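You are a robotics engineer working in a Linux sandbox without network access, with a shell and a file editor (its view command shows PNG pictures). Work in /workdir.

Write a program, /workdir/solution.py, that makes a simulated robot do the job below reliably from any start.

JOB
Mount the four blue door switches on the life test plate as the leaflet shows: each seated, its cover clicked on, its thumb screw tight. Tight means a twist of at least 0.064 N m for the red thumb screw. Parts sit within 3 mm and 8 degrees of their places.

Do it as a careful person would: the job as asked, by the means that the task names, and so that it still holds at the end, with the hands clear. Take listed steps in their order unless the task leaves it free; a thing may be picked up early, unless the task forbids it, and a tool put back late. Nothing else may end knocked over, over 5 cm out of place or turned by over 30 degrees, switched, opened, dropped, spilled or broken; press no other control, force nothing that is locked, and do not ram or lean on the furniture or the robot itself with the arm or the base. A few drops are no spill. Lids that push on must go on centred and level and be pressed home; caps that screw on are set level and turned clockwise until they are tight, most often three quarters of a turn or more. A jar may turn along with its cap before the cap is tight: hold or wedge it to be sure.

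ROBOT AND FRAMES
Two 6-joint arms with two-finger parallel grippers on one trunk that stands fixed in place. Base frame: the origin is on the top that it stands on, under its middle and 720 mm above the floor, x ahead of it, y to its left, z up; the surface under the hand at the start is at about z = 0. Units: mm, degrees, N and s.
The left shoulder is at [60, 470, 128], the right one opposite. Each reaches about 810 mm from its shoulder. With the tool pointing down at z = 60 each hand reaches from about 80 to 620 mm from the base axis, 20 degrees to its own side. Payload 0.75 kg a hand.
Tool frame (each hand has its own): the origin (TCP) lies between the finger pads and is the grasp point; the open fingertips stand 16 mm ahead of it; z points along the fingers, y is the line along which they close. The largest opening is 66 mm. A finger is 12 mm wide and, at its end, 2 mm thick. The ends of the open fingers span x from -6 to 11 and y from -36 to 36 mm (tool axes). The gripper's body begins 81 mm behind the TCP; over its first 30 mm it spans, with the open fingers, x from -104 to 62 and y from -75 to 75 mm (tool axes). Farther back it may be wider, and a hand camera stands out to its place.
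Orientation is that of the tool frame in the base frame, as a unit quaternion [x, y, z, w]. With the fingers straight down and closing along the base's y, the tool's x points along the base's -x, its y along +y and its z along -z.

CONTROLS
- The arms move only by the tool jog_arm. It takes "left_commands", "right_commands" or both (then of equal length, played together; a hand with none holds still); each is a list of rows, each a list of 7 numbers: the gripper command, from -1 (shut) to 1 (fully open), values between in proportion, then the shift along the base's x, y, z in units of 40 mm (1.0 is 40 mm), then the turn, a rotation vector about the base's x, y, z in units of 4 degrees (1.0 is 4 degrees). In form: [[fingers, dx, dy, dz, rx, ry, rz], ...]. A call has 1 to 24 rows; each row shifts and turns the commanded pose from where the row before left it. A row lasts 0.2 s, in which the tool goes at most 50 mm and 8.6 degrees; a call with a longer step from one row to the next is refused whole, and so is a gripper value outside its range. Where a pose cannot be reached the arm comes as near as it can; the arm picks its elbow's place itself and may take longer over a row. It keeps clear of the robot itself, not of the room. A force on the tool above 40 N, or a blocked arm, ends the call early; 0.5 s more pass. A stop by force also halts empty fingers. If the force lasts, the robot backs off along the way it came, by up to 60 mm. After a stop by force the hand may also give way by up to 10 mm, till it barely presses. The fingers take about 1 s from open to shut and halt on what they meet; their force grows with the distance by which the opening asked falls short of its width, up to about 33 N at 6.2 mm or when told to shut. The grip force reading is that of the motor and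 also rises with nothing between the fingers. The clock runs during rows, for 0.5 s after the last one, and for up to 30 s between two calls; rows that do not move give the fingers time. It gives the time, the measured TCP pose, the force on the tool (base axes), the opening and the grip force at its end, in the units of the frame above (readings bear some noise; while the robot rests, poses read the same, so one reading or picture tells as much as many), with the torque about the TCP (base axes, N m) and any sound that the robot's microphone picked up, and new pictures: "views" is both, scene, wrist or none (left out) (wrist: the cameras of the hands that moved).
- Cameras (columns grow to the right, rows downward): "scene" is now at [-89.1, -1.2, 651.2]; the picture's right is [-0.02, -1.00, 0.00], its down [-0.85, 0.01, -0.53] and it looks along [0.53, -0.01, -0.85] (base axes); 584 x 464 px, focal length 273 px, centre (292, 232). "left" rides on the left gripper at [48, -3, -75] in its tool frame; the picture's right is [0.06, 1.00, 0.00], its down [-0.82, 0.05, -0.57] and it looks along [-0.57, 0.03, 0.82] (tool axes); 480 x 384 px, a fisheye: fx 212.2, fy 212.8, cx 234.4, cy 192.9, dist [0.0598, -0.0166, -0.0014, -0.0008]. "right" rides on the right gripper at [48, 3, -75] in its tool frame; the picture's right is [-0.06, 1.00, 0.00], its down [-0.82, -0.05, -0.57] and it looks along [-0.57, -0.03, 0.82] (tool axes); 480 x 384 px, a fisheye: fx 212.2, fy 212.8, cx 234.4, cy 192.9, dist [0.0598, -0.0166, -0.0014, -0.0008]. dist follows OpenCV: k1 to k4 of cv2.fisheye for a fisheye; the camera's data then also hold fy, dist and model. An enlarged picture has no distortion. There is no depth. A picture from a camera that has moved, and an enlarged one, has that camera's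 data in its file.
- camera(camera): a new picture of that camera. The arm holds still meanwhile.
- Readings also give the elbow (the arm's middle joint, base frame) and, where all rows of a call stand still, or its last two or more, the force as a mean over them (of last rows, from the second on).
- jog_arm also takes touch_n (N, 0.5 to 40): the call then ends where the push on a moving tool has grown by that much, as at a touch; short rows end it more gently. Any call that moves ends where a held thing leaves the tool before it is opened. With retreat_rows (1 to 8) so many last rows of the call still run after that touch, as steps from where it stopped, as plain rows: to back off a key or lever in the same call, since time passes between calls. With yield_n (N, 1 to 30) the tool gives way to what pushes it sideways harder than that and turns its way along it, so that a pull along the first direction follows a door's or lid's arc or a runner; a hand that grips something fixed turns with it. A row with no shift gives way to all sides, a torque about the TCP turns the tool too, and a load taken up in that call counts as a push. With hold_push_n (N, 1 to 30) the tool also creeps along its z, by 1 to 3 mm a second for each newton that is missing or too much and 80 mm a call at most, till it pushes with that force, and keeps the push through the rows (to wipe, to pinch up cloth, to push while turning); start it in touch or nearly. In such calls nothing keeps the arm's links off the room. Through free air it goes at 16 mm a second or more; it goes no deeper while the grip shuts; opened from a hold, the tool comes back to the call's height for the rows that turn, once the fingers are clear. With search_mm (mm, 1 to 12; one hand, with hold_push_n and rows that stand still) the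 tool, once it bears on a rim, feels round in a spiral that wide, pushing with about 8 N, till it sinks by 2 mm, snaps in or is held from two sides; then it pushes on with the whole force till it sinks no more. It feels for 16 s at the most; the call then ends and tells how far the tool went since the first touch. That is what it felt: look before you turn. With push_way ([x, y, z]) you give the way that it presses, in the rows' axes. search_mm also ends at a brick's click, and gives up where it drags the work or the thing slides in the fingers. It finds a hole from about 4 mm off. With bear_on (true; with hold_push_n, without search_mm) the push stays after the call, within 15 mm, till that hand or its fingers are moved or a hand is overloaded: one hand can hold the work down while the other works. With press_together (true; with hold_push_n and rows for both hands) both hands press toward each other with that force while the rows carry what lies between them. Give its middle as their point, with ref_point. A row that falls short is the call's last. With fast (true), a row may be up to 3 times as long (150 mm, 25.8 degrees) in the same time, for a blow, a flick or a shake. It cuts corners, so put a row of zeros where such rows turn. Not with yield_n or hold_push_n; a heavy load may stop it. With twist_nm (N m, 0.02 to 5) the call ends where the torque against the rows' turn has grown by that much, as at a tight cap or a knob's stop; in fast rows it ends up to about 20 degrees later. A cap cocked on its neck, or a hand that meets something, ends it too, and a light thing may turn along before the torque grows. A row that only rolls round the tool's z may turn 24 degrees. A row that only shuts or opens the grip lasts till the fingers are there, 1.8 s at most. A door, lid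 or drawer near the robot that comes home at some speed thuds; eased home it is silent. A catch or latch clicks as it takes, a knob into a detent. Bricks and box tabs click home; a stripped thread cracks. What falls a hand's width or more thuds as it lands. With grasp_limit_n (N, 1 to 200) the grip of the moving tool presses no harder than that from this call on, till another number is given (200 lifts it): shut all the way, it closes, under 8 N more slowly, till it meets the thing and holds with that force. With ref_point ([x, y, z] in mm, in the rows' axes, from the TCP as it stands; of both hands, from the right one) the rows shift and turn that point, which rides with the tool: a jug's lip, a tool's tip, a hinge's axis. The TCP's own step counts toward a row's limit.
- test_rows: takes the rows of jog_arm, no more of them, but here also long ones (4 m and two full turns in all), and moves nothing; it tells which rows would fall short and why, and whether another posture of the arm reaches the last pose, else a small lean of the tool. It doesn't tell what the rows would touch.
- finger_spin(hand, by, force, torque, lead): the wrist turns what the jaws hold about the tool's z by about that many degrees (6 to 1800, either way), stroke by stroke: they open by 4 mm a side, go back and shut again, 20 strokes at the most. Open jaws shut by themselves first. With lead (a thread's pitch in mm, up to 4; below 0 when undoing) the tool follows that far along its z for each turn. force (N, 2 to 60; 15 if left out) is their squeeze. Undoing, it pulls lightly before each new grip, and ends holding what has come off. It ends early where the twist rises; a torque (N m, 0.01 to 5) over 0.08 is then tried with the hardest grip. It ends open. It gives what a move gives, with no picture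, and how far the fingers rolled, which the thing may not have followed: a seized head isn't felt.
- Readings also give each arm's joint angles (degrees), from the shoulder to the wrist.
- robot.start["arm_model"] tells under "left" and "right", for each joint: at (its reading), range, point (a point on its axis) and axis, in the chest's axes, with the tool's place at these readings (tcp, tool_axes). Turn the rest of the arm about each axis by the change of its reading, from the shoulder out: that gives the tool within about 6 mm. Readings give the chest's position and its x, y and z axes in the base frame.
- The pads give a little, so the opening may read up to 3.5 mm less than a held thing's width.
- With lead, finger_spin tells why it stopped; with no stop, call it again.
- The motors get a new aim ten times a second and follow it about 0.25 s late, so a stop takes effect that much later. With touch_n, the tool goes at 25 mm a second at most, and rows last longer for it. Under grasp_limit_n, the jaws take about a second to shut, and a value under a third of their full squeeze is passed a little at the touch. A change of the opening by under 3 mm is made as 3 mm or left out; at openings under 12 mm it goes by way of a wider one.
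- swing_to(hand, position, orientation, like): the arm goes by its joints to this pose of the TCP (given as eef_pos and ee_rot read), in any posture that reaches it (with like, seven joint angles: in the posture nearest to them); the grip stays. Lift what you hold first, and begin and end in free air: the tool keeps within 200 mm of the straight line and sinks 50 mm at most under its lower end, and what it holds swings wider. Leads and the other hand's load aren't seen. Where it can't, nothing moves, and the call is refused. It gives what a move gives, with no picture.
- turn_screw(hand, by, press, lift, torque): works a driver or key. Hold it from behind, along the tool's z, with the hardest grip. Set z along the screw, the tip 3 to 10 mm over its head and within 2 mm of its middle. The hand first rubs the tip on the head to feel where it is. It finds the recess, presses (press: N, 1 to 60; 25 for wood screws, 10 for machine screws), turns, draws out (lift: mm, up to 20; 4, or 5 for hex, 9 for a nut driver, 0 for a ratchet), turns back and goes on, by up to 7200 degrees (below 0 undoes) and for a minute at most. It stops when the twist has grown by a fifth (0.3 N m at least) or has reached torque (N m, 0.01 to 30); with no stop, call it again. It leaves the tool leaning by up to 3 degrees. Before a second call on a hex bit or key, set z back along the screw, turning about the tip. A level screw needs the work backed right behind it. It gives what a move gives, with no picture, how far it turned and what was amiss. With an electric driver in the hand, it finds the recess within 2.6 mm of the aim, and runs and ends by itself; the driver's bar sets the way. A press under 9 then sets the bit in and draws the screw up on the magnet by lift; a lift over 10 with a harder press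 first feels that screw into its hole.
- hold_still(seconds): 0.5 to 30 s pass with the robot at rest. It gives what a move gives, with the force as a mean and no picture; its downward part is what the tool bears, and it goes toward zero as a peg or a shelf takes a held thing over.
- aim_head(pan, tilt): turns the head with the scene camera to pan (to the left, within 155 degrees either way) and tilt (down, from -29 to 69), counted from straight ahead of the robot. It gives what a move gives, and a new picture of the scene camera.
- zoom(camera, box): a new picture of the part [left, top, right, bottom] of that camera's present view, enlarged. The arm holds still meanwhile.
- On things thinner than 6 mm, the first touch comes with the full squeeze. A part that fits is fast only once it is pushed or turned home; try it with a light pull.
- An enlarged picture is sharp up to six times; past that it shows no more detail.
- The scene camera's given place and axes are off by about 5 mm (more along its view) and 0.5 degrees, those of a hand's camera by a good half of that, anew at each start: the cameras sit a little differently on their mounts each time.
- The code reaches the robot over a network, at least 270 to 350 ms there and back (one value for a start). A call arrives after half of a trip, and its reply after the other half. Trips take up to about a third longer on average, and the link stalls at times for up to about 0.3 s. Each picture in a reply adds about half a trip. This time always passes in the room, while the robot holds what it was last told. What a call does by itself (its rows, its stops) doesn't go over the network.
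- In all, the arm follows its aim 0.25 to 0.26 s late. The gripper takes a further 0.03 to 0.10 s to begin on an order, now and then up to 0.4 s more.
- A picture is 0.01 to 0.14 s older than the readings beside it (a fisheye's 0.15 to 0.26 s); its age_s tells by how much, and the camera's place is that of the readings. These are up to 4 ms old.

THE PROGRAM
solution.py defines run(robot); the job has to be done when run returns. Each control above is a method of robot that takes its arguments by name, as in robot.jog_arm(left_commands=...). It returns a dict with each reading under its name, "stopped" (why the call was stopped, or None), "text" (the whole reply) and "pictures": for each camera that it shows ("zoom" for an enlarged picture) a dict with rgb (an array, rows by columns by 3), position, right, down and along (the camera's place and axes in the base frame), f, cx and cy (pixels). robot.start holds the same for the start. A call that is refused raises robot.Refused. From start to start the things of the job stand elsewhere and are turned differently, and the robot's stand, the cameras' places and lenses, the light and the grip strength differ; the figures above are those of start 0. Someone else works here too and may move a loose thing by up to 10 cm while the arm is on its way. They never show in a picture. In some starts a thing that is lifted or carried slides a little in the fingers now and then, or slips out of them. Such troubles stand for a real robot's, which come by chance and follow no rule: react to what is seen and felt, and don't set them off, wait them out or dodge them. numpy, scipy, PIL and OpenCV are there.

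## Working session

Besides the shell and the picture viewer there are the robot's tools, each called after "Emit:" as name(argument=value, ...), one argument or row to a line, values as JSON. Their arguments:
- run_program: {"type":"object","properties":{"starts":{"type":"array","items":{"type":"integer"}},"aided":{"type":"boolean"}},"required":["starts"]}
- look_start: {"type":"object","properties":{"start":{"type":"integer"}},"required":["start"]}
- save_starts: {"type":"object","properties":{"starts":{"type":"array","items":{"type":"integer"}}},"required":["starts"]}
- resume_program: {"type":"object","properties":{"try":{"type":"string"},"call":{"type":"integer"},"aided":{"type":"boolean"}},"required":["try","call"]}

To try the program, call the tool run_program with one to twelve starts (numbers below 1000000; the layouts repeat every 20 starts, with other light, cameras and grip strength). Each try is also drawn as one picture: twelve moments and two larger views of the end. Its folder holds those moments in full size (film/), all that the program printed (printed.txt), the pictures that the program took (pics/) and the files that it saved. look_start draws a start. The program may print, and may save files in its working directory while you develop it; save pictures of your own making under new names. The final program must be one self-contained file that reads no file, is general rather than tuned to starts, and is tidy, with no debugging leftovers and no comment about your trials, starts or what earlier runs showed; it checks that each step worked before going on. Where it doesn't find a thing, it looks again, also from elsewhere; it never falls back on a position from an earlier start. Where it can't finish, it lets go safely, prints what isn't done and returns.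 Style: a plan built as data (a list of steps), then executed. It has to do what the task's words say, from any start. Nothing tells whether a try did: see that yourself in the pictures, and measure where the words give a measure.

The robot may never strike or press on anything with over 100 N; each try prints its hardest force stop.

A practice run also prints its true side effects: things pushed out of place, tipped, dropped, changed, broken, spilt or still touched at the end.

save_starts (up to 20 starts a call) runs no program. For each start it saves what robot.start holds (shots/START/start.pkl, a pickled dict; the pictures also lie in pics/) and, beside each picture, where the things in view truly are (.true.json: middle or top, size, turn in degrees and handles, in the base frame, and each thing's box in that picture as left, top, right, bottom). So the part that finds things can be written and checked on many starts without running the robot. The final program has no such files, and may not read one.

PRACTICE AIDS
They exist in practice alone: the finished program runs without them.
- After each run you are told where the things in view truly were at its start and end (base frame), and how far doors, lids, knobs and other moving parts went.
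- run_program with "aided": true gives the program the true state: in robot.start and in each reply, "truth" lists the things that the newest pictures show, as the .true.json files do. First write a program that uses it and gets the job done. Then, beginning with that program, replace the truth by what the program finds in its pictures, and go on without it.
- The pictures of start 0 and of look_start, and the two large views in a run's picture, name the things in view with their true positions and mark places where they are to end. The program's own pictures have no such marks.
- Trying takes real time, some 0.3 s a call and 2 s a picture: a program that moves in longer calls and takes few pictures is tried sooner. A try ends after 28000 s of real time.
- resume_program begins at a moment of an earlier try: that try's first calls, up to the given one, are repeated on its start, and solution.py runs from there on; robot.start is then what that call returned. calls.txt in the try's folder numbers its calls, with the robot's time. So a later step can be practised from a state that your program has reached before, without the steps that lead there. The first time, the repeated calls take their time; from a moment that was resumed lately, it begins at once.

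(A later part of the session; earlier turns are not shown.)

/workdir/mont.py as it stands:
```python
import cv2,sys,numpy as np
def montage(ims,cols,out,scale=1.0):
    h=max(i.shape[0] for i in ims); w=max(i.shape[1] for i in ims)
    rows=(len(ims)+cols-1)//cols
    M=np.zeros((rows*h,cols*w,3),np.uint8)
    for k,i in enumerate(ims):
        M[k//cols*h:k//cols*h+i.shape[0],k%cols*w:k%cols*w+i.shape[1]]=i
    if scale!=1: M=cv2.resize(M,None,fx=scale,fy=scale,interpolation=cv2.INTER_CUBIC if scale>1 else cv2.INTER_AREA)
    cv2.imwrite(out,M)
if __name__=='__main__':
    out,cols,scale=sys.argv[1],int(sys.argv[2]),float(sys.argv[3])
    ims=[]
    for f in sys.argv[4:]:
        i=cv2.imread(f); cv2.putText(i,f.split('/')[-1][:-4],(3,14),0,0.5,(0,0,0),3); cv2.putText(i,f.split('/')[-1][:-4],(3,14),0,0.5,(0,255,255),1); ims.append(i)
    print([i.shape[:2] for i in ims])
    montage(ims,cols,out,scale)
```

Emit:
run_program(
  starts=[62,63,64,65,66,67,68,69,70,71,72,73],
)

```text
start 62: the program ran to its end; ended at 1350 s after 767 calls; force stops 0; side effects: none; picture: runs/039_start62/film.png
truly, at the start (base frame, mm): blue door switch middle [412.0, 161.0, 8.0], turned -18.0 degrees; blue door switch middle [150.0, 214.0, 14.0], turned -38.0 degrees; blue door switch middle [329.0, 375.0, 8.0], turned -138.0 degrees; blue door switch middle [280.0, 208.0, 11.0], turned 74.0 degrees; grey switch cover middle [146.0, -42.0, 8.0], turned -11.0 degrees; red thumb screw middle [376.0, -29.0, 10.0], turned 104.0 degrees; grey switch cover middle [243.0, -158.0, 8.0], turned 90.0 degrees; red thumb screw middle [242.0, 93.0, 10.0], turned -23.0 degrees; grey switch cover middle [157.0, 85.0, 8.0], turned 8.0 degrees; red thumb screw middle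 [436.0, -68.0, 10.0], turned -12.0 degrees; grey switch cover middle [347.0, -138.0, 8.0], turned -17.0 degrees; red thumb screw middle [153.0, -175.0, 10.0], turned 54.0 degrees; switch plunger middle [277.0, 200.0, 34.0], slid to 0.0 (shut 0.0, open 8.0); boot tip middle [334.0, -134.0, 18.0], slid to 0.0 (shut 0.0, open 4.0); switch plunger middle [409.0, 162.0, 32.0], slid to 0.0 (shut 0.0, open 8.0); boot tip middle [243.0, -172.0, 18.0], slid to 0.0 (shut 0.0, open 4.0)
truly, at the end (base frame, mm): blue door switch middle [314.0, 76.0, 28.0], turned 0.0 degrees; blue door switch middle [314.0, -28.0, 28.0], turned 0.0 degrees; blue door switch middle [314.0, 128.0, 28.0], turned -1.0 degrees; blue door switch middle [314.0, 24.0, 28.0], turned -1.0 degrees; grey switch cover middle [313.0, 127.0, 45.0], turned -1.0 degrees; red thumb screw middle [327.0, -28.0, 53.0], turned -99.0 degrees; grey switch cover middle [314.0, -28.0, 45.0], turned 0.0 degrees; red thumb screw middle [327.0, 24.0, 53.0], turned 17.0 degrees; grey switch cover middle [314.0, 76.0, 45.0], turned 0.0 degrees; red thumb screw middle [328.0, 128.0, 53.0], turned 19.0 degrees; grey switch cover middle [314.0, 24.0, 45.0], turned -1.0 degrees; red thumb screw middle [328.0, 76.0, 53.0], turned -86.0 degrees; brown switch housing middle [290.0, -568.0, 18.0], turned -78.0 degrees; steel switch plate middle [314.0, -305.0, 21.0], turned -180.0 degrees; black rubber boot middle [388.0, -570.0, 11.0], turned -90.0 degrees; coil spring middle [373.0, -319.0, 23.0], turned -90.0 degrees
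truly, parts that move: switch plunger slides from 0 (shut) to 8 (open) mm: 0 at the start, 0 to 8 on the way, 0 at the end; boot tip slides from 0 (shut) to 4 (open) mm: 0 at the start, 0 to 0 on the way, 0 at the end
All four switches are mounted.

start 63: the program ran to its end; ended at 1260 s after 704 calls; force stops 0; side effects: none; picture: runs/039_start63/film.png
truly, at the start (base frame, mm): blue door switch middle [359.0, 351.0, 8.0], turned 25.0 degrees; blue door switch middle [244.0, 60.0, 14.0], turned 21.0 degrees; blue door switch middle [183.0, 275.0, 8.0], turned -43.0 degrees; blue door switch middle [207.0, 169.0, 8.0], turned -59.0 degrees; grey switch cover middle [355.0, -155.0, 8.0], turned -162.0 degrees; red thumb screw middle [431.0, -153.0, 10.0], turned -46.0 degrees; grey switch cover middle [270.0, -109.0, 8.0], turned 90.0 degrees; red thumb screw middle [441.0, 189.0, 10.0], turned -176.0 degrees; grey switch cover middle [517.0, -214.0, 8.0], turned -146.0 degrees; red thumb screw middle [176.0, 92.0, 10.0], turned -99.0 degrees; grey switch cover middle [169.0, -159.0, 8.0], turned -18.0 degrees; red thumb screw middle [446.0, -73.0, 10.0], turned -55.0 degrees; switch plunger middle [231.0, 55.0, 34.0], slid to 0.0 (shut 0.0, open 8.0); boot tip middle [270.0, -123.0, 18.0], slid to 0.0 (shut 0.0, open 4.0); screw holder middle [418.0, 50.0, 8.0], turned -90.0 degrees; boot tip middle [368.0, -151.0, 18.0], slid to 0.0 (shut 0.0, open 4.0)
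truly, at the end (base frame, mm): blue door switch middle [314.0, 128.0, 28.0], turned 0.0 degrees; blue door switch middle [314.0, -28.0, 28.0], turned 1.0 degrees; blue door switch middle [314.0, 76.0, 28.0], turned 0.0 degrees; blue door switch middle [314.0, 24.0, 28.0], turned 0.0 degrees; grey switch cover middle [314.0, 24.0, 45.0], turned 0.0 degrees; red thumb screw middle [327.0, 76.0, 53.0], turned -105.0 degrees; grey switch cover middle [314.0, 76.0, 45.0], turned 0.0 degrees; red thumb screw middle [328.0, 128.0, 53.0], turned 19.0 degrees; grey switch cover middle [314.0, 128.0, 45.0], turned -1.0 degrees; red thumb screw middle [327.0, -28.0, 53.0], turned 25.0 degrees; grey switch cover middle [313.0, -28.0, 45.0], turned 1.0 degrees; red thumb screw middle [327.0, 24.0, 53.0], turned 55.0 degrees; brown switch housing middle [290.0, -568.0, 18.0], turned -78.0 degrees; steel switch plate middle [314.0, -305.0, 21.0], turned -180.0 degrees; black rubber boot middle [388.0, -570.0, 11.0], turned -90.0 degrees; coil spring middle [373.0, -319.0, 23.0], turned -90.0 degrees
truly, parts that move: switch plunger slides from 0 (shut) to 8 (open) mm: 0 at the start, 0 to 7 on the way, 0 at the end; boot tip slides from 0 (shut) to 4 (open) mm: 0 at the start, 0 to 0 on the way, 0 at the end
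All four switches are mounted.

start 64: the program ran to its end; ended at 1383 s after 769 calls; force stops 0; side effects: none; picture: runs/039_start64/film.png
truly, at the start (base frame, mm): blue door switch middle [340.0, 165.0, 8.0], turned 170.0 degrees; blue door switch middle [101.0, 179.0, 14.0], turned -166.0 degrees; blue door switch middle [203.0, 169.0, 10.0], turned -138.0 degrees; blue door switch middle [353.0, 275.0, 8.0], turned -59.0 degrees; grey switch cover middle [76.0, -24.0, 8.0], turned -100.0 degrees; red thumb screw middle [7.0, 214.0, 10.0], turned -100.0 degrees; grey switch cover middle [131.0, -155.0, 8.0], turned -131.0 degrees; red thumb screw middle [263.0, 314.0, 10.0], turned 164.0 degrees; grey switch cover middle [253.0, -112.0, 8.0], turned -113.0 degrees; red thumb screw middle [356.0, 29.0, 10.0], turned 103.0 degrees; grey switch cover middle [319.0, -158.0, 8.0], turned -49.0 degrees; red thumb screw middle [268.0, 4.0, 10.0], turned -109.0 degrees; switch plunger middle [342.0, 164.0, 32.0], slid to 0.0 (shut 0.0, open 8.0); leaflet middle [493.0, 139.0, 133.0], turned -87.0 degrees; boot tip middle [310.0, -148.0, 18.0], slid to 0.0 (shut 0.0, open 4.0); boot tip middle [258.0, -99.0, 18.0], slid to 0.0 (shut 0.0, open 4.0)
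truly, at the end (base frame, mm): blue door switch middle [214.0, -28.0, 28.0], turned 0.0 degrees; blue door switch middle [214.0, 76.0, 28.0], turned 0.0 degrees; blue door switch middle [214.0, 128.0, 28.0], turned 0.0 degrees; grey switch cover middle [214.0, 128.0, 45.0], turned 0.0 degrees; red thumb screw middle [228.0, 128.0, 53.0], turned 2.0 degrees; grey switch cover middle [214.0, 76.0, 45.0], turned 0.0 degrees; red thumb screw middle [227.0, 24.0, 53.0], turned 64.0 degrees; grey switch cover middle [214.0, 24.0, 45.0], turned 1.0 degrees; red thumb screw middle [227.0, -28.0, 53.0], turned -89.0 degrees; grey switch cover middle [214.0, -28.0, 45.0], turned 0.0 degrees; red thumb screw middle [228.0, 76.0, 53.0], turned 30.0 degrees; brown switch housing middle [190.0, -568.0, 18.0], turned -78.0 degrees; black rubber boot middle [288.0, -570.0, 11.0], turned -90.0 degrees; coil spring middle [273.0, -319.0, 23.0], turned -90.0 degrees; steel switch plate middle [214.0, -305.0, 21.0], turned -180.0 degrees; white plunger middle [273.0, -293.0, 19.0], turned -90.0 degrees
truly, parts that move: switch plunger slides from 0 (shut) to 8 (open) mm: 0 at the start, 0 to 6.7 on the way, 0 at the end; boot tip slides from 0 (shut) to 4 (open) mm: 0 at the start, 0 to 0 on the way, 0 at the end
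All four switches are mounted.

start 65: the program ran to its end; ended at 1494 s after 831 calls; force stops 0; side effects: none; picture: runs/039_start65/film.png
truly, at the start (base frame, mm): blue door switch middle [299.0, 405.0, 8.0], turned 83.0 degrees; blue door switch middle [44.0, 110.0, 14.0], turned -106.0 degrees; blue door switch middle [288.0, 179.0, 8.0], turned 101.0 degrees; blue door switch middle [367.0, 174.0, 8.0], turned -49.0 degrees; grey switch cover middle [82.0, -6.0, 8.0], turned -97.0 degrees; red thumb screw middle [187.0, 329.0, 10.0], turned -176.0 degrees; grey switch cover middle [250.0, -116.0, 8.0], turned -28.0 degrees; red thumb screw middle [98.0, -149.0, 10.0], turned -10.0 degrees; grey switch cover middle [352.0, -135.0, 8.0], turned -21.0 degrees; red thumb screw middle [284.0, 12.0, 10.0], turned 42.0 degrees; grey switch cover middle [345.0, -195.0, 8.0], turned -165.0 degrees; red thumb screw middle [147.0, -30.0, 10.0], turned -120.0 degrees; screw holder middle [318.0, 50.0, 8.0], turned -90.0 degrees; boot tip middle [238.0, -109.0, 18.0], slid to 0.0 (shut 0.0, open 4.0); boot tip middle [339.0, -130.0, 18.0], slid to 0.0 (shut 0.0, open 4.0); switch plunger middle [288.0, 176.0, 32.0], slid to 0.0 (shut 0.0, open 8.0)
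truly, at the end (base frame, mm): blue door switch middle [214.0, 25.0, 28.0], turned 1.0 degrees; blue door switch middle [214.0, 128.0, 28.0], turned 0.0 degrees; blue door switch middle [214.0, -28.0, 28.0], turned 0.0 degrees; blue door switch middle [214.0, 77.0, 28.0], turned 1.0 degrees; grey switch cover middle [214.0, 128.0, 45.0], turned 0.0 degrees; red thumb screw middle [228.0, -28.0, 53.0], turned 26.0 degrees; grey switch cover middle [214.0, 76.0, 45.0], turned 0.0 degrees; red thumb screw middle [227.0, 24.0, 53.0], turned 54.0 degrees; grey switch cover middle [214.0, 25.0, 45.0], turned 1.0 degrees; red thumb screw middle [227.0, 76.0, 53.0], turned 93.0 degrees; grey switch cover middle [214.0, -28.0, 45.0], turned 0.0 degrees; red thumb screw middle [227.0, 128.0, 53.0], turned 4.0 degrees; brown switch housing middle [190.0, -568.0, 18.0], turned -78.0 degrees; black rubber boot middle [288.0, -570.0, 11.0], turned -90.0 degrees; coil spring middle [273.0, -319.0, 23.0], turned -90.0 degrees; steel switch plate middle [214.0, -305.0, 21.0], turned -180.0 degrees
truly, parts that move: boot tip slides from 0 (shut) to 4 (open) mm: 0 at the start, 0 to 0 on the way, 0 at the end; switch plunger slides from 0 (shut) to 8 (open) mm: 0 at the start, 0 to 7.1 on the way, 0 at the end
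All four switches are mounted.

start 66: the program ran to its end; ended at 1422 s after 792 calls; force stops 0; side effects: none; picture: runs/039_start66/film.png
truly, at the start (base frame, mm): blue door switch middle [361.0, -19.0, 10.0], turned 134.0 degrees; blue door switch middle [191.0, 155.0, 14.0], turned 109.0 degrees; blue door switch middle [247.0, 53.0, 8.0], turned 97.0 degrees; blue door switch middle [119.0, 135.0, 8.0], turned -22.0 degrees; grey switch cover middle [130.0, -30.0, 8.0], turned 169.0 degrees; red thumb screw middle [437.0, 371.0, 10.0], turned -174.0 degrees; grey switch cover middle [266.0, -124.0, 8.0], turned 155.0 degrees; red thumb screw middle [201.0, 88.0, 10.0], turned -95.0 degrees; grey switch cover middle [384.0, -211.0, 8.0], turned -128.0 degrees; red thumb screw middle [437.0, 304.0, 10.0], turned -8.0 degrees; grey switch cover middle [398.0, -124.0, 8.0], turned -81.0 degrees; red thumb screw middle [393.0, 127.0, 10.0], turned -7.0 degrees; switch carrier middle [343.0, 250.0, 8.0], turned -90.0 degrees; switch plunger middle [365.0, -24.0, 33.0], slid to 0.0 (shut 0.0, open 8.0); boot tip middle [278.0, -130.0, 18.0], slid to 0.0 (shut 0.0, open 4.0); switch plunger middle [247.0, 51.0, 32.0], slid to 0.0 (shut 0.0, open 8.0)
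truly, at the end (base frame, mm): blue door switch middle [314.0, 128.0, 28.0], turned 0.0 degrees; blue door switch middle [314.0, 76.0, 28.0], turned -1.0 degrees; blue door switch middle [314.0, 24.0, 28.0], turned 0.0 degrees; blue door switch middle [314.0, -28.0, 28.0], turned 0.0 degrees; grey switch cover middle [314.0, 128.0, 45.0], turned 0.0 degrees; red thumb screw middle [327.0, 24.0, 53.0], turned 44.0 degrees; grey switch cover middle [314.0, 24.0, 45.0], turned 0.0 degrees; red thumb screw middle [328.0, -28.0, 53.0], turned 33.0 degrees; grey switch cover middle [314.0, -28.0, 45.0], turned 0.0 degrees; red thumb screw middle [327.0, 76.0, 53.0], turned 33.0 degrees; grey switch cover middle [314.0, 76.0, 45.0], turned 0.0 degrees; red thumb screw middle [327.0, 128.0, 53.0], turned 131.0 degrees; brown switch housing middle [290.0, -568.0, 18.0], turned -78.0 degrees; steel switch plate middle [314.0, -305.0, 21.0], turned -180.0 degrees; black rubber boot middle [388.0, -570.0, 11.0], turned -90.0 degrees; coil spring middle [373.0, -319.0, 23.0], turned -90.0 degrees
truly, parts that move: switch plunger slides from 0 (shut) to 8 (open) mm: 0 at the start, 0 to 6.7 on the way, 0 at the end; boot tip slides from 0 (shut) to 4 (open) mm: 0 at the start, 0 to 0 on the way, 0 at the end
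seat the switch at FL: the fingers do not get round the switch
All four switches are mounted.

start 67: the program ran to its end; ended at 1432 s after 763 calls; force stops 0; side effects: none; picture: runs/039_start67/film.png
truly, at the start (base frame, mm): blue door switch middle [169.0, 131.0, 8.0], turned 72.0 degrees; blue door switch middle [110.0, 106.0, 14.0], turned 76.0 degrees; blue door switch middle [359.0, 252.0, 11.0], turned -169.0 degrees; blue door switch middle [155.0, 255.0, 8.0], turned -45.0 degrees; grey switch cover middle [342.0, -129.0, 8.0], turned -175.0 degrees; red thumb screw middle [345.0, 14.0, 10.0], turned -111.0 degrees; grey switch cover middle [451.0, -169.0, 8.0], turned 52.0 degrees; red thumb screw middle [256.0, 192.0, 13.0], turned -163.0 degrees; grey switch cover middle [236.0, 41.0, 8.0], turned 89.0 degrees; red thumb screw middle [431.0, -74.0, 10.0], turned -32.0 degrees; grey switch cover middle [263.0, -61.0, 8.0], turned -124.0 degrees; red thumb screw middle [361.0, -28.0, 10.0], turned 163.0 degrees; boot tip middle [271.0, -49.0, 18.0], slid to 0.0 (shut 0.0, open 4.0); boot tip middle [356.0, -128.0, 18.0], slid to 0.0 (shut 0.0, open 4.0); boot tip middle [235.0, 27.0, 18.0], slid to 0.0 (shut 0.0, open 4.0); white plunger middle [373.0, -193.0, 19.0], turned -90.0 degrees
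truly, at the end (base frame, mm): blue door switch middle [314.0, 72.0, 28.0], turned -1.0 degrees; blue door switch middle [314.0, 228.0, 28.0], turned 0.0 degrees; blue door switch middle [314.0, 123.0, 28.0], turned -1.0 degrees; blue door switch middle [314.0, 176.0, 28.0], turned 0.0 degrees; grey switch cover middle [314.0, 176.0, 45.0], turned 0.0 degrees; red thumb screw middle [327.0, 228.0, 53.0], turned 2.0 degrees; grey switch cover middle [314.0, 123.0, 45.0], turned -1.0 degrees; red thumb screw middle [327.0, 176.0, 53.0], turned -1.0 degrees; grey switch cover middle [314.0, 228.0, 45.0], turned 0.0 degrees; red thumb screw middle [327.0, 72.0, 53.0], turned 34.0 degrees; grey switch cover middle [314.0, 72.0, 45.0], turned -1.0 degrees; red thumb screw middle [327.0, 124.0, 53.0], turned -104.0 degrees; brown switch housing middle [290.0, -468.0, 18.0], turned -78.0 degrees; black rubber boot middle [388.0, -470.0, 11.0], turned -90.0 degrees; switch carrier middle [343.0, 350.0, 8.0], turned -90.0 degrees; boot tip middle [300.0, 228.0, 55.0], slid to 0.0 (shut 0.0, open 4.0)
truly, parts that move: boot tip slides from 0 (shut) to 4 (open) mm: 0 at the start, 0 to 0 on the way, 0 at the end; switch plunger slides from 0 (shut) to 8 (open) mm: 0 at the start, 0 to 0 on the way, 0 at the end
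click on the cover at RL: the cover is not where it was
All four switches are mounted.

start 68: the program ran to its end; ended at 1178 s after 678 calls; force stops 0; side effects: none; picture: runs/039_start68/film.png
truly, at the start (base frame, mm): blue door switch middle [359.0, 134.0, 10.0], turned -160.0 degrees; blue door switch middle [220.0, 217.0, 14.0], turned 169.0 degrees; blue door switch middle [192.0, 342.0, 8.0], turned -153.0 degrees; blue door switch middle [441.0, 310.0, 8.0], turned -90.0 degrees; grey switch cover middle [155.0, 65.0, 8.0], turned 56.0 degrees; red thumb screw middle [257.0, 164.0, 10.0], turned -130.0 degrees; grey switch cover middle [364.0, -132.0, 8.0], turned -150.0 degrees; red thumb screw middle [302.0, 370.0, 10.0], turned -107.0 degrees; grey switch cover middle [448.0, 172.0, 8.0], turned -147.0 degrees; red thumb screw middle [166.0, 1.0, 10.0], turned -139.0 degrees; grey switch cover middle [210.0, -71.0, 8.0], turned 116.0 degrees; red thumb screw middle [402.0, -70.0, 10.0], turned 165.0 degrees; boot tip middle [216.0, -83.0, 18.0], slid to 0.0 (shut 0.0, open 4.0); boot tip middle [147.0, 54.0, 18.0], slid to 0.0 (shut 0.0, open 4.0); screw holder middle [418.0, 50.0, 8.0], turned -90.0 degrees; switch plunger middle [234.0, 215.0, 34.0], slid to 0.0 (shut 0.0, open 8.0)
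truly, at the end (base frame, mm): blue door switch middle [314.0, 24.0, 28.0], turned 0.0 degrees; blue door switch middle [314.0, -28.0, 28.0], turned 0.0 degrees; blue door switch middle [314.0, 128.0, 28.0], turned 0.0 degrees; blue door switch middle [314.0, 76.0, 28.0], turned 0.0 degrees; grey switch cover middle [314.0, 76.0, 45.0], turned 0.0 degrees; red thumb screw middle [327.0, 128.0, 53.0], turned -14.0 degrees; grey switch cover middle [314.0, -28.0, 45.0], turned 0.0 degrees; red thumb screw middle [327.0, 76.0, 53.0], turned 38.0 degrees; grey switch cover middle [314.0, 128.0, 45.0], turned 0.0 degrees; red thumb screw middle [327.0, 24.0, 53.0], turned 79.0 degrees; grey switch cover middle [314.0, 24.0, 45.0], turned 0.0 degrees; red thumb screw middle [328.0, -28.0, 53.0], turned -42.0 degrees; brown switch housing middle [290.0, -568.0, 18.0], turned -78.0 degrees; steel switch plate middle [314.0, -305.0, 21.0], turned -180.0 degrees; black rubber boot middle [388.0, -570.0, 11.0], turned -90.0 degrees; coil spring middle [373.0, -319.0, 23.0], turned -90.0 degrees
truly, parts that move: boot tip slides from 0 (shut) to 4 (open) mm: 0 at the start, 0 to 0 on the way, 0 at the end; switch plunger slides from 0 (shut) to 8 (open) mm: 0 at the start, 0 to 6.7 on the way, 0 at the end
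All four switches are mounted.

start 69: the program ran to its end; ended at 1372 s after 736 calls; force stops 0; side effects: none; picture: runs/039_start69/film.png
truly, at the start (base frame, mm): blue door switch middle [192.0, 131.0, 8.0], turned 147.0 degrees; blue door switch middle [157.0, 302.0, 14.0], turned 27.0 degrees; blue door switch middle [444.0, 179.0, 8.0], turned 107.0 degrees; blue door switch middle [79.0, 122.0, 8.0], turned -32.0 degrees; grey switch cover middle [191.0, -42.0, 8.0], turned -28.0 degrees; red thumb screw middle [350.0, -82.0, 10.0], turned -32.0 degrees; grey switch cover middle [347.0, -177.0, 8.0], turned 156.0 degrees; red thumb screw middle [399.0, 181.0, 10.0], turned 68.0 degrees; grey switch cover middle [284.0, -178.0, 8.0], turned -93.0 degrees; red thumb screw middle [257.0, 32.0, 10.0], turned 165.0 degrees; grey switch cover middle [149.0, -224.0, 8.0], turned 50.0 degrees; red thumb screw middle [206.0, 41.0, 10.0], turned -167.0 degrees; boot tip middle [284.0, -164.0, 18.0], slid to 0.0 (shut 0.0, open 4.0); boot tip middle [360.0, -183.0, 18.0], slid to 0.0 (shut 0.0, open 4.0); boot tip middle [179.0, -35.0, 18.0], slid to 0.0 (shut 0.0, open 4.0); screw holder middle [418.0, 50.0, 8.0], turned -90.0 degrees
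truly, at the end (base frame, mm): blue door switch middle [314.0, 128.0, 28.0], turned 0.0 degrees; blue door switch middle [314.0, 25.0, 28.0], turned 1.0 degrees; blue door switch middle [314.0, -28.0, 28.0], turned 0.0 degrees; blue door switch middle [314.0, 76.0, 28.0], turned 1.0 degrees; grey switch cover middle [314.0, 76.0, 45.0], turned 1.0 degrees; red thumb screw middle [327.0, 76.0, 53.0], turned -76.0 degrees; grey switch cover middle [314.0, 24.0, 45.0], turned 0.0 degrees; red thumb screw middle [327.0, 24.0, 53.0], turned 109.0 degrees; grey switch cover middle [314.0, 128.0, 45.0], turned 0.0 degrees; red thumb screw middle [327.0, 128.0, 53.0], turned 1.0 degrees; grey switch cover middle [314.0, -28.0, 45.0], turned 0.0 degrees; red thumb screw middle [328.0, -28.0, 53.0], turned 7.0 degrees; brown switch housing middle [290.0, -568.0, 18.0], turned -78.0 degrees; black rubber boot middle [388.0, -570.0, 11.0], turned -90.0 degrees; steel switch plate middle [314.0, -305.0, 21.0], turned -180.0 degrees; coil spring middle [373.0, -319.0, 23.0], turned -90.0 degrees
truly, parts that move: boot tip slides from 0 (shut) to 4 (open) mm: 0 at the start, 0 to 0 on the way, 0 at the end; switch plunger slides from 0 (shut) to 8 (open) mm: 0 at the start, 0 to 8 on the way, 0 at the end
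All four switches are mounted.

start 70: the program ran to its end; ended at 1461 s after 805 calls; force stops 0; side effects: none; picture: runs/039_start70/film.png
truly, at the start (base frame, mm): blue door switch middle [147.0, 73.0, 8.0], turned 146.0 degrees; blue door switch middle [237.0, 279.0, 14.0], turned -85.0 degrees; blue door switch middle [182.0, 262.0, 8.0], turned -15.0 degrees; blue door switch middle [370.0, 363.0, 8.0], turned -118.0 degrees; grey switch cover middle [313.0, -143.0, 8.0], turned -163.0 degrees; red thumb screw middle [218.0, -14.0, 10.0], turned -33.0 degrees; grey switch cover middle [173.0, -106.0, 8.0], turned 95.0 degrees; red thumb screw middle [227.0, 174.0, 10.0], turned -89.0 degrees; grey switch cover middle [505.0, -168.0, 8.0], turned 154.0 degrees; red thumb screw middle [384.0, -109.0, 10.0], turned 65.0 degrees; grey switch cover middle [314.0, -60.0, 8.0], turned 75.0 degrees; red thumb screw middle [449.0, 232.0, 10.0], turned 163.0 degrees; switch plunger middle [236.0, 293.0, 34.0], slid to 0.0 (shut 0.0, open 8.0); boot tip middle [310.0, -73.0, 18.0], slid to 0.0 (shut 0.0, open 4.0); switch carrier middle [343.0, 300.0, 8.0], turned -90.0 degrees; boot tip middle [326.0, -139.0, 18.0], slid to 0.0 (shut 0.0, open 4.0)
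truly, at the end (base frame, mm): blue door switch middle [314.0, 178.0, 28.0], turned 0.0 degrees; blue door switch middle [314.0, 126.0, 28.0], turned 0.0 degrees; blue door switch middle [314.0, 22.0, 28.0], turned 0.0 degrees; blue door switch middle [314.0, 74.0, 28.0], turned 0.0 degrees; grey switch cover middle [314.0, 22.0, 45.0], turned 0.0 degrees; red thumb screw middle [327.0, 126.0, 53.0], turned -159.0 degrees; grey switch cover middle [314.0, 126.0, 45.0], turned 0.0 degrees; red thumb screw middle [327.0, 22.0, 53.0], turned 31.0 degrees; grey switch cover middle [314.0, 178.0, 45.0], turned 0.0 degrees; red thumb screw middle [327.0, 74.0, 53.0], turned -99.0 degrees; grey switch cover middle [314.0, 74.0, 45.0], turned 0.0 degrees; red thumb screw middle [328.0, 178.0, 53.0], turned 28.0 degrees; brown switch housing middle [290.0, -518.0, 18.0], turned -78.0 degrees; black rubber boot middle [388.0, -520.0, 11.0], turned -90.0 degrees; switch carrier middle [343.0, 300.0, 8.0], turned -90.0 degrees; steel switch plate middle [314.0, -255.0, 21.0], turned -180.0 degrees
truly, parts that move: switch plunger slides from 0 (shut) to 8 (open) mm: 0 at the start, 0 to 7.6 on the way, 0 at the end; boot tip slides from 0 (shut) to 4 (open) mm: 0 at the start, 0 to 0 on the way, 0 at the end
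All four switches are mounted.

start 71: the program ran to its end; ended at 1279 s after 715 calls; force stops 0; side effects: none; picture: runs/039_start71/film.png
truly, at the start (base frame, mm): blue door switch middle [261.0, 326.0, 8.0], turned -71.0 degrees; blue door switch middle [261.0, 162.0, 14.0], turned -46.0 degrees; blue door switch middle [208.0, 326.0, 8.0], turned -103.0 degrees; blue door switch middle [195.0, 170.0, 8.0], turned 21.0 degrees; grey switch cover middle [191.0, -21.0, 8.0], turned -34.0 degrees; red thumb screw middle [396.0, 185.0, 10.0], turned 64.0 degrees; grey switch cover middle [51.0, -77.0, 8.0], turned -33.0 degrees; red thumb screw middle [322.0, 394.0, 10.0], turned 115.0 degrees; grey switch cover middle [291.0, -211.0, 8.0], turned -157.0 degrees; red thumb screw middle [119.0, 111.0, 10.0], turned 53.0 degrees; grey switch cover middle [401.0, -144.0, 8.0], turned 6.0 degrees; red thumb screw middle [248.0, 25.0, 10.0], turned -114.0 degrees; boot tip middle [180.0, -13.0, 18.0], slid to 0.0 (shut 0.0, open 4.0); screw holder middle [418.0, 50.0, 8.0], turned -90.0 degrees; switch plunger middle [251.0, 172.0, 34.0], slid to 0.0 (shut 0.0, open 8.0); switch plunger middle [192.0, 169.0, 32.0], slid to 0.0 (shut 0.0, open 8.0)
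truly, at the end (base frame, mm): blue door switch middle [314.0, 76.0, 28.0], turned 0.0 degrees; blue door switch middle [314.0, -28.0, 28.0], turned 0.0 degrees; blue door switch middle [314.0, 128.0, 28.0], turned 0.0 degrees; blue door switch middle [314.0, 24.0, 28.0], turned 0.0 degrees; grey switch cover middle [314.0, 76.0, 45.0], turned 0.0 degrees; red thumb screw middle [327.0, 24.0, 53.0], turned 110.0 degrees; grey switch cover middle [314.0, 128.0, 45.0], turned 0.0 degrees; red thumb screw middle [328.0, -28.0, 53.0], turned 48.0 degrees; grey switch cover middle [314.0, -28.0, 45.0], turned 1.0 degrees; red thumb screw middle [328.0, 128.0, 53.0], turned 24.0 degrees; grey switch cover middle [314.0, 24.0, 45.0], turned 0.0 degrees; red thumb screw middle [327.0, 76.0, 53.0], turned -176.0 degrees; brown switch housing middle [290.0, -568.0, 18.0], turned -78.0 degrees; steel switch plate middle [314.0, -305.0, 21.0], turned -180.0 degrees; black rubber boot middle [388.0, -570.0, 11.0], turned -90.0 degrees; coil spring middle [373.0, -319.0, 23.0], turned -90.0 degrees
truly, parts that move: boot tip slides from 0 (shut) to 4 (open) mm: 0 at the start, 0 to 0 on the way, 0 at the end; switch plunger slides from 0 (shut) to 8 (open) mm: 0 at the start, 0 to 7.1 on the way, 0 at the end
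All four switches are mounted.

start 72: the program ran to its end; ended at 1422 s after 789 calls; force stops 0; side effects: none; picture: runs/039_start72/film.png
truly, at the start (base frame, mm): blue door switch middle [385.0, 271.0, 8.0], turned -172.0 degrees; blue door switch middle [157.0, 344.0, 14.0], turned -43.0 degrees; blue door switch middle [461.0, 332.0, 8.0], turned -23.0 degrees; blue door switch middle [383.0, 193.0, 8.0], turned 169.0 degrees; grey switch cover middle [167.0, 27.0, 8.0], turned 135.0 degrees; red thumb screw middle [461.0, 123.0, 10.0], turned 136.0 degrees; grey switch cover middle [205.0, -110.0, 8.0], turned 51.0 degrees; red thumb screw middle [434.0, -95.0, 10.0], turned 17.0 degrees; grey switch cover middle [150.0, 138.0, 8.0], turned -165.0 degrees; red thumb screw middle [285.0, 176.0, 10.0], turned -21.0 degrees; grey switch cover middle [327.0, -114.0, 8.0], turned -77.0 degrees; red thumb screw middle [247.0, 60.0, 10.0], turned -115.0 degrees; boot tip middle [324.0, -100.0, 18.0], slid to 0.0 (shut 0.0, open 4.0); boot tip middle [177.0, 17.0, 18.0], slid to 0.0 (shut 0.0, open 4.0); screw holder middle [418.0, 50.0, 8.0], turned -90.0 degrees; boot tip middle [197.0, -121.0, 18.0], slid to 0.0 (shut 0.0, open 4.0)
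truly, at the end (base frame, mm): blue door switch middle [314.0, 24.0, 28.0], turned 1.0 degrees; blue door switch middle [314.0, 128.0, 28.0], turned 0.0 degrees; blue door switch middle [314.0, 76.0, 28.0], turned 0.0 degrees; blue door switch middle [314.0, -28.0, 28.0], turned -1.0 degrees; grey switch cover middle [314.0, 128.0, 45.0], turned 0.0 degrees; red thumb screw middle [327.0, 76.0, 53.0], turned 3.0 degrees; grey switch cover middle [314.0, 24.0, 45.0], turned 1.0 degrees; red thumb screw middle [327.0, 24.0, 53.0], turned -73.0 degrees; grey switch cover middle [314.0, 76.0, 45.0], turned 0.0 degrees; red thumb screw middle [328.0, -28.0, 53.0], turned 63.0 degrees; grey switch cover middle [314.0, -28.0, 45.0], turned -1.0 degrees; red thumb screw middle [327.0, 128.0, 53.0], turned 51.0 degrees; brown switch housing middle [290.0, -568.0, 18.0], turned -78.0 degrees; steel switch plate middle [314.0, -305.0, 21.0], turned -180.0 degrees; black rubber boot middle [388.0, -570.0, 11.0], turned -90.0 degrees; coil spring middle [373.0, -319.0, 23.0], turned -90.0 degrees
truly, parts that move: boot tip slides from 0 (shut) to 4 (open) mm: 0 at the start, 0 to 0 on the way, 0 at the end; switch plunger slides from 0 (shut) to 8 (open) mm: 0 at the start, 0 to 7.7 on the way, 0 at the end
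put in the screw at RR: the screw does not sit at its place
All four switches are mounted.

start 73: the program ran to its end; ended at 1372 s after 796 calls; force stops 0; side effects: none; picture: runs/039_start73/film.png
truly, at the start (base frame, mm): blue door switch middle [294.0, 414.0, 8.0], turned 137.0 degrees; blue door switch middle [134.0, 46.0, 14.0], turned -39.0 degrees; blue door switch middle [216.0, 198.0, 8.0], turned 36.0 degrees; blue door switch middle [330.0, 336.0, 8.0], turned -174.0 degrees; grey switch cover middle [94.0, -180.0, 8.0], turned 0.0 degrees; red thumb screw middle [424.0, 90.0, 10.0], turned 128.0 degrees; grey switch cover middle [529.0, -203.0, 8.0], turned -72.0 degrees; red thumb screw middle [443.0, 343.0, 10.0], turned -172.0 degrees; grey switch cover middle [222.0, -165.0, 8.0], turned 95.0 degrees; red thumb screw middle [137.0, 120.0, 10.0], turned -6.0 degrees; grey switch cover middle [425.0, -89.0, 8.0], turned -78.0 degrees; red thumb screw middle [103.0, 162.0, 10.0], turned -5.0 degrees; screw holder middle [368.0, 50.0, 8.0], turned -90.0 degrees; switch plunger middle [332.0, 336.0, 32.0], slid to 0.0 (shut 0.0, open 8.0); switch plunger middle [124.0, 55.0, 34.0], slid to 0.0 (shut 0.0, open 8.0); switch carrier middle [293.0, 250.0, 8.0], turned -90.0 degrees
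truly, at the end (base frame, mm): blue door switch middle [264.0, 76.0, 28.0], turned 1.0 degrees; blue door switch middle [264.0, 128.0, 28.0], turned 1.0 degrees; blue door switch middle [264.0, -28.0, 28.0], turned 0.0 degrees; blue door switch middle [264.0, 24.0, 28.0], turned 0.0 degrees; grey switch cover middle [264.0, 24.0, 45.0], turned 0.0 degrees; red thumb screw middle [277.0, 24.0, 53.0], turned 91.0 degrees; grey switch cover middle [264.0, 128.0, 45.0], turned 0.0 degrees; red thumb screw middle [277.0, -28.0, 53.0], turned 32.0 degrees; grey switch cover middle [264.0, -28.0, 45.0], turned 0.0 degrees; red thumb screw middle [278.0, 76.0, 53.0], turned 5.0 degrees; grey switch cover middle [263.0, 76.0, 45.0], turned 1.0 degrees; red thumb screw middle [278.0, 128.0, 53.0], turned 5.0 degrees; brown switch housing middle [240.0, -568.0, 18.0], turned -78.0 degrees; black rubber boot middle [338.0, -570.0, 11.0], turned -90.0 degrees; steel switch plate middle [264.0, -305.0, 21.0], turned -180.0 degrees; coil spring middle [323.0, -319.0, 23.0], turned -90.0 degrees
truly, parts that move: switch plunger slides from 0 (shut) to 8 (open) mm: 0 at the start, 0 to 8 on the way, 0 at the end; boot tip slides from 0 (shut) to 4 (open) mm: 0 at the start, 0 to 0 on the way, 0 at the end
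click on the cover at RL: the cover is not where it was
All four switches are mounted.
```

View /workdir/runs/039_start64/film.png

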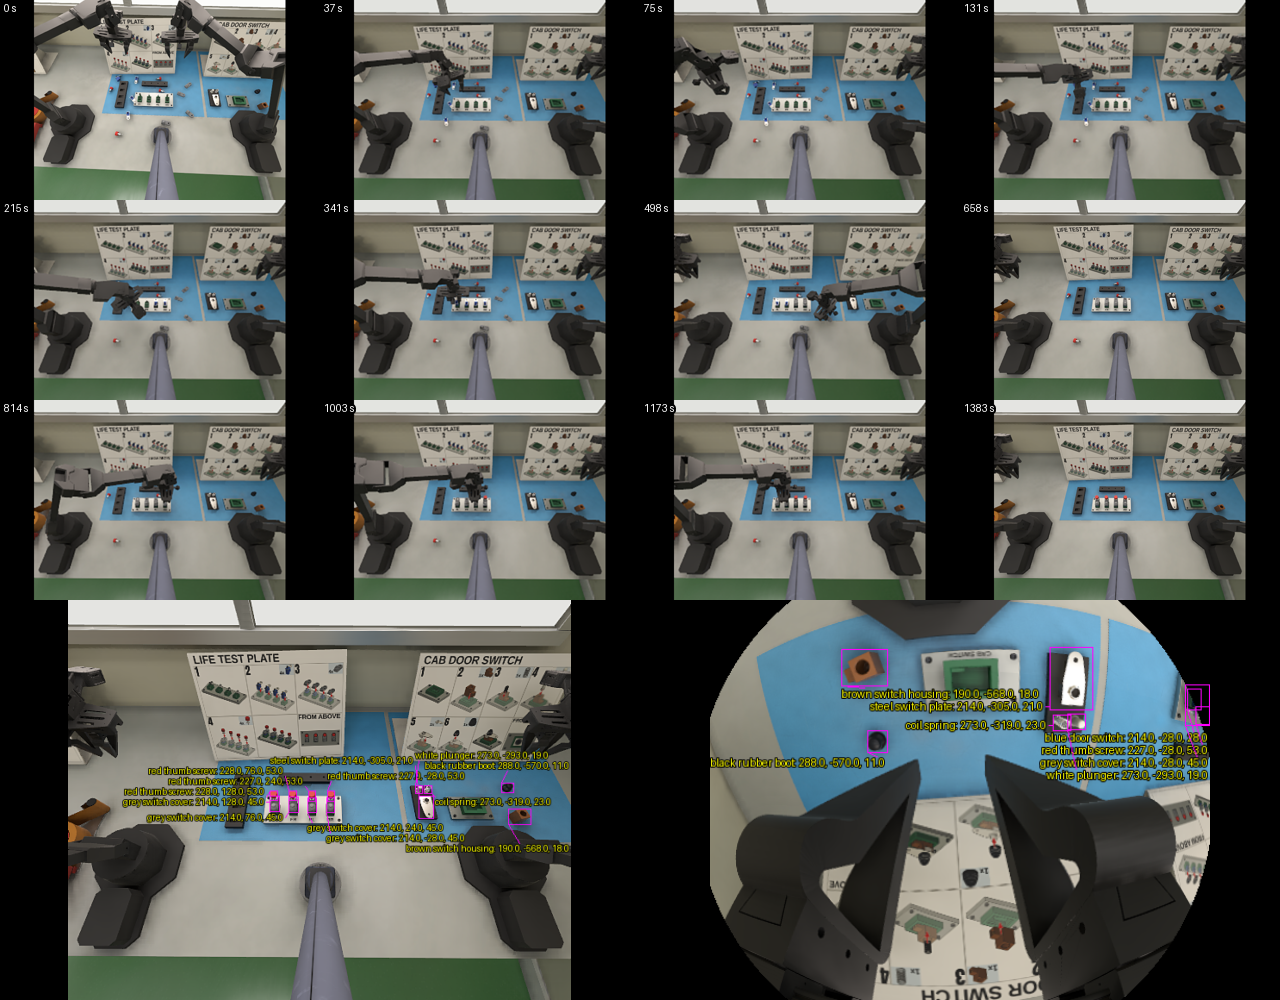

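```bash
cd /workdir; cp solution.py safe_solution.py; mkdir -p snap/pass039; cp src/*.py solution.py snap/pass039/; ls runs/039_start64 runs/039_start64/film; ls runs/039_start64/pics | tail -8; ls runs/039_start72/pics | wc -l; head -5 runs/039_start72/calls.txt | cut -c1-200
```

```text
runs/039_start64:
calls.txt
film
film.png
pics
printed.txt
solution.py

runs/039_start64/film:
00_0s.png
01_37s.png
02_75s.png
03_131s.png
04_215s.png
05_341s.png
06_498s.png
07_658s.png
08_814s.png
09_1003s.png
10_1173s.png
11_1383s.png
748_zoom.json
748_zoom.png
752_zoom.json
752_zoom.png
759_zoom.json
759_zoom.png
763_zoom.json
763_zoom.png
248
1 0.9 s swing_to
2 2.0 s swing_to
3 4.5 s jog_arm
4 5.5 s swing_to
5 11.2 s jog_arm
```

```bash
cd /workdir; grep -n "" runs/039_start72/calls.txt | awk '$4=="camera"' ; ls runs/039_start72/pics/*zoom.png | sed 's/.*pics.//;s/_zoom.png//' | tr '\n' ' '; echo; ls runs/039_start64/pics/*zoom.png | sed 's/.*pics.//;s/_zoom.png//' | tr '\n' ' '; grep -n camera runs/039_start64/calls.txt
```

```text
8:8 14.6 s camera
15:15 18.7 s camera
67:67 127.6 s camera
181:181 311.6 s camera
296:296 517.8 s camera
340:340 586.7 s camera
011 012 013 014 015 016 018 019 020 021 022 023 026 030 035 039 045 051 053 061 066 070 073 079 085 086 087 088 089 090 095 103 108 123 128 136 141 155 159 166 170 181 184 193 196 209 214 215 216 217 218 219 222 231 234 248 251 259 262 273 278 286 290 304 308 318 322 333 338 339 340 341 342 343 347 357 360 371 375 378 384 385 386 387 388 389 393 400 404 416 423 491 499 510 518 522 535 541 611 621 632 640 644 655 659 721 730 741 748 758 766 770 777 782 
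011 012 013 014 015 016 018 019 020 021 022 023 026 030 035 039 045 051 053 061 066 070 074 078 084 085 086 087 088 089 094 103 108 117 121 129 134 147 151 158 162 176 180 187 200 207 218 226 229 240 244 245 246 247 248 249 252 260 263 278 281 289 292 308 311 321 335 342 345 357 361 372 384 392 396 410 415 416 417 418 419 420 423 433 445 452 455 463 469 546 553 558 566 569 628 637 641 650 654 722 730 740 748 752 759 763 8:8 14.1 s camera
15:15 17.8 s camera
66:66 120.7 s camera
209:209 356.9 s camera
370:370 657.8 s camera
```

```bash
cd /workdir; P=runs/039_start72/pics; Q=runs/039_start64/pics; python3 mont.py /tmp/m.png 4 0.55 $P/357_zoom.png $P/360_zoom.png $P/371_zoom.png $P/375_zoom.png $P/378_zoom.png $P/393_zoom.png $P/400_zoom.png $P/404_zoom.png $P/416_zoom.png $P/423_zoom.png $Q/569_zoom.png $Q/763_zoom.png
```

```text
[(480, 480), (480, 480), (480, 480), (480, 480), (480, 480), (480, 480), (480, 480), (480, 480), (480, 480), (480, 480), (480, 480), (480, 480)]
```

View /tmp/m.png

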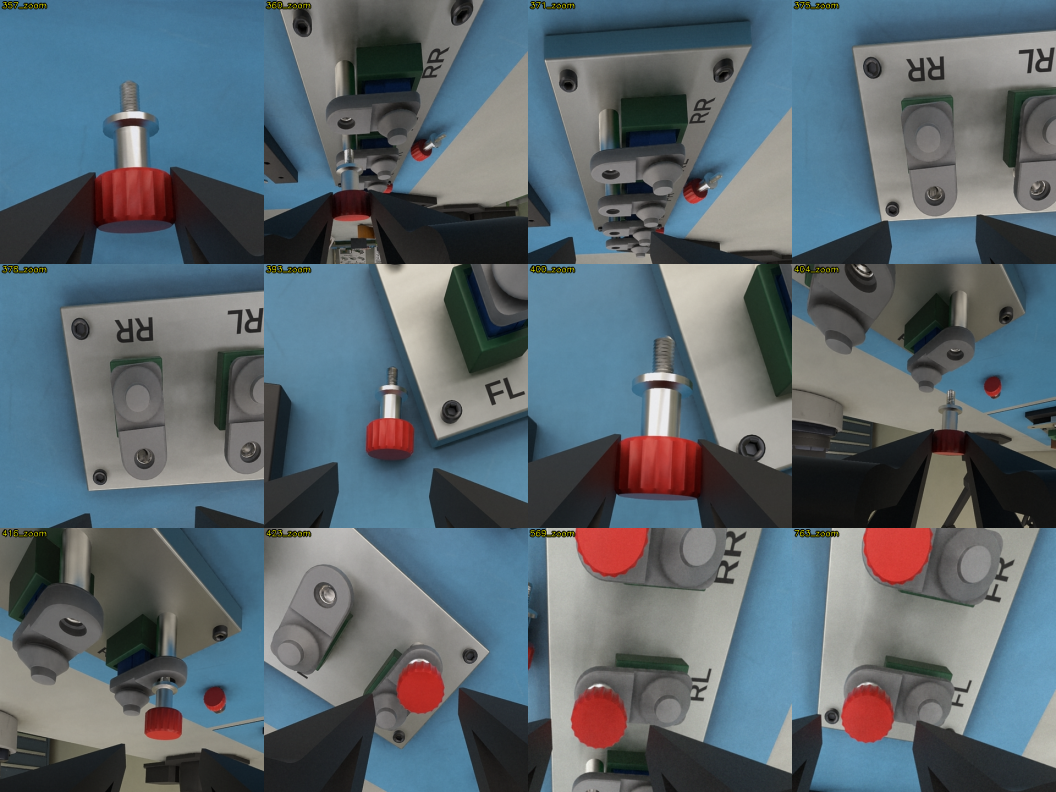

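```bash
cd /workdir; P=runs/039_start72/pics; python3 mont.py /tmp/m.png 2 1.1 $P/360_zoom.png $P/371_zoom.png; sed -n 316,340p runs/039_start72/calls.txt | tr '\n' ';'; cat $P/360_zoom.json; echo; cat $P/371_zoom.json; ls runs/039_start72/film
```

```text
[(480, 480), (480, 480)]
316 551.7 s jog_arm;317 552.7 s swing_to;318 553.1 s zoom;319 555.1 s jog_arm;320 556.4 s jog_arm;321 557.6 s jog_arm;322 558.9 s jog_arm;323 560.2 s jog_arm;324 561.9 s jog_arm;325 563.4 s jog_arm;326 564.5 s swing_to;327 565.8 s jog_arm;328 568.1 s jog_arm;329 568.5 s zoom;330 573.7 s jog_arm;331 574.8 s swing_to;332 575.2 s zoom;333 576.7 s jog_arm;334 577.8 s swing_to;335 578.2 s zoom;336 579.5 s swing_to;337 580.6 s swing_to;338 585.2 s jog_arm;339 586.3 s swing_to;340 586.7 s camera;{"position": [322.7, -126.3, 114.8], "right": [-0.9947, 0.0814, 0.0642], "down": [0.0715, 0.0904, 0.9933], "along": [0.0751, 0.9926, -0.0958], "f": 359.1, "cx": 155.4, "cy": 426.3, "age_s": 0.189}
{"position": [323.4, -159.7, 119.5], "right": [-0.9947, 0.0825, 0.0604], "down": [0.0668, 0.0773, 0.9948], "along": [0.0774, 0.9936, -0.0823], "f": 479.5, "cx": 149.3, "cy": 531.8, "age_s": 0.206}00_0s.png
01_39s.png
02_94s.png
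03_158s.png
04_251s.png
05_366s.png
06_504s.png
07_619s.png
08_762s.png
09_940s.png
10_1161s.png
11_1422s.png
```

View /tmp/m.png

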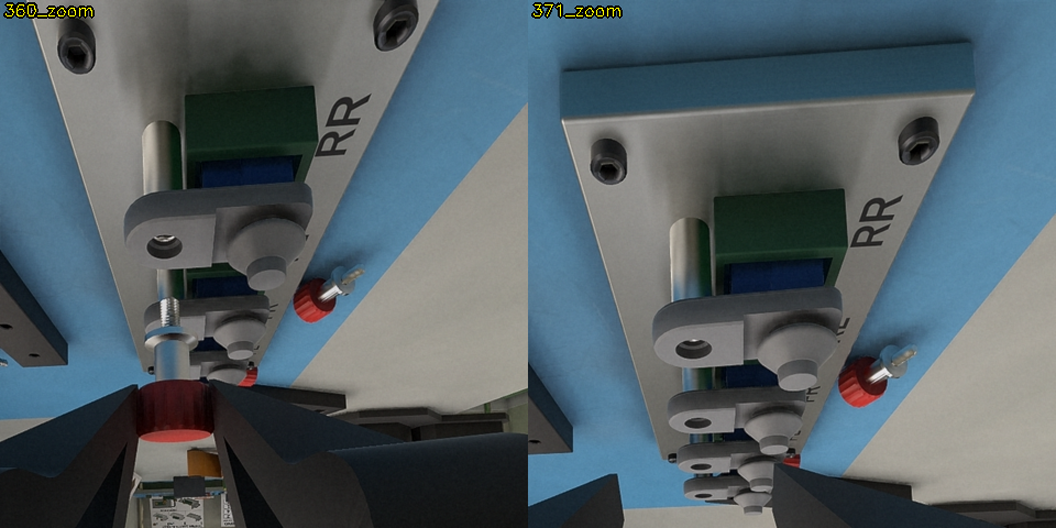

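```bash
cd /workdir; cat runs/03[0-9]_*/printed.txt | grep ":" | sed -E 's/ at (RR|RL|FR|FL)//; s/[0-9.]+ mm/N mm/' | sort | uniq -c | sort -rn | head -40; ls -d runs/03[0-9]_* | wc -l; grep -l "screw does not sit" runs/0*/printed.txt
```

```text
     34 seat the switch: dropped on purpose
     24 click on the cover: dropped on purpose
     22 put in the screw: the screw does not go into its place
     22 click on the cover: the cover is not where it was
     17 free the hands: the right arm was held up (out of reach)
     15 seat the switch: no switch is within reach
     11 click on the cover: no cover is within reach
     10 put in the screw: dropped on purpose
      9 click on the cover: the cover does not go into its place
      8 seat the switch: the part slipped out of the left hand
      8 seat the switch: the fingers do not get round the switch
      8 put in the screw: the right arm was held up (out of reach)
      7 seat the switch: the fingers shut to N mm on the switch
      7 seat the switch: no switch is in view
      6 tighten the screw: the screw does not sit at its place
      6 put in the screw: the screw does not show in the fingers
      6 click on the cover: no cover could be taken as it lay
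      5 seat the switch: no switch could be taken as it lay
      5 Traceback (most recent call last):
      5     new=lambda *a,**k:fn(orig,*a,**k)
      4 seat the switch: the switch is not where it was
      4 put in the screw: the screw is not where it was
      4 click on the cover: the fingers shut to N mm on the cover
      3 seat the switch: the switch does not show in the fingers
      3 seat the switch: the part slipped out of the right hand
      3 click on the cover: the left arm was held up (out of reach)
      3     if not carry_out(job,step):
      3     if attempt(job, step.name, step.action, *step.arguments):
      3     def run(robot): hooks.dev_run(robot,)
      2 tighten the screw: the part slipped out of the left hand
      2 right_opening: 30.4
      2 right_moment: [-0.01, -0.01, -0.02]
      2 right_joint angles: [0.0, -32.3, 0.0, 121.1, -0.2, 91.3, 0.1]
      2 right_grasp_force: 0.0
      2 right_elbow: [-50.0, -470.0, 412.9]
      2 right_eef_pos: [249.9, -471.0, 220.0]
      2 right_ee_rot: [0.002, 1.0, -0.002, 0.0]
      2 right_contact_force: [0.3, 1.3, 0.1]
      2 put in the screw: the fingers do not get round the screw
      2 head pan, tilt: [-0.1, 62.0]
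55
runs/030_start0/printed.txt
runs/030_start13/printed.txt
runs/030_start7/printed.txt
runs/033_start22/printed.txt
runs/033_start25/printed.txt
runs/033_start30/printed.txt
runs/039_start72/printed.txt
```

```bash
cd /workdir; for f in runs/03[348]_*/dev.txt; do awk '/=====/{k=($0 ~ /put in the screw/)} k&&/lowered to/{print}' $f; done | sed -E 's/.*\[//; s/\]//' | awk '{d=sqrt($1*$1+$2*$2); printf "%.0f/%.0f ", d, $3}' | tr ' ' '\n' | sort | uniq -c | sort -k2 | awk '{printf "%s:%s ",$2,$1}'; echo; for f in runs/03[348]_*/dev.txt; do awk '/=====/{k=($0 ~ /put in the screw/)} k&&/check q/{print}' $f; done | sed -E 's/.*check //' | awk '{print $NF}' | sort -n | awk '{a[NR]=$1} END{for(i=1;i<=10;i++) printf "%s ",a[int(NR*i/10)]; print NR}'
```

```text
0/-0:4 0/-1:3 0/0:2 0/1:3 0/3:1 1/-0:13 1/-1:10 1/-2:1 1/0:12 1/1:9 1/2:1 10/31:1 10/32:6 10/33:1 11/32:1 15/27:1 2/-0:1 2/-1:2 2/-2:1 2/1:1 2/2:1 2/6:1 2/8:1 4/16:1 4/32:8 4/33:8 4/34:1 5/31:4 5/32:12 5/33:37 5/34:5 6/30:1 6/31:3 6/32:10 6/33:22 6/34:4 7/32:15 7/33:49 7/34:9 8/32:9 8/33:33 8/34:13 9/32:24 9/33:41 9/34:4 
0.1 0.1 0.2 0.2 0.3 0.4 0.4 0.5 0.8 1.3 65
```

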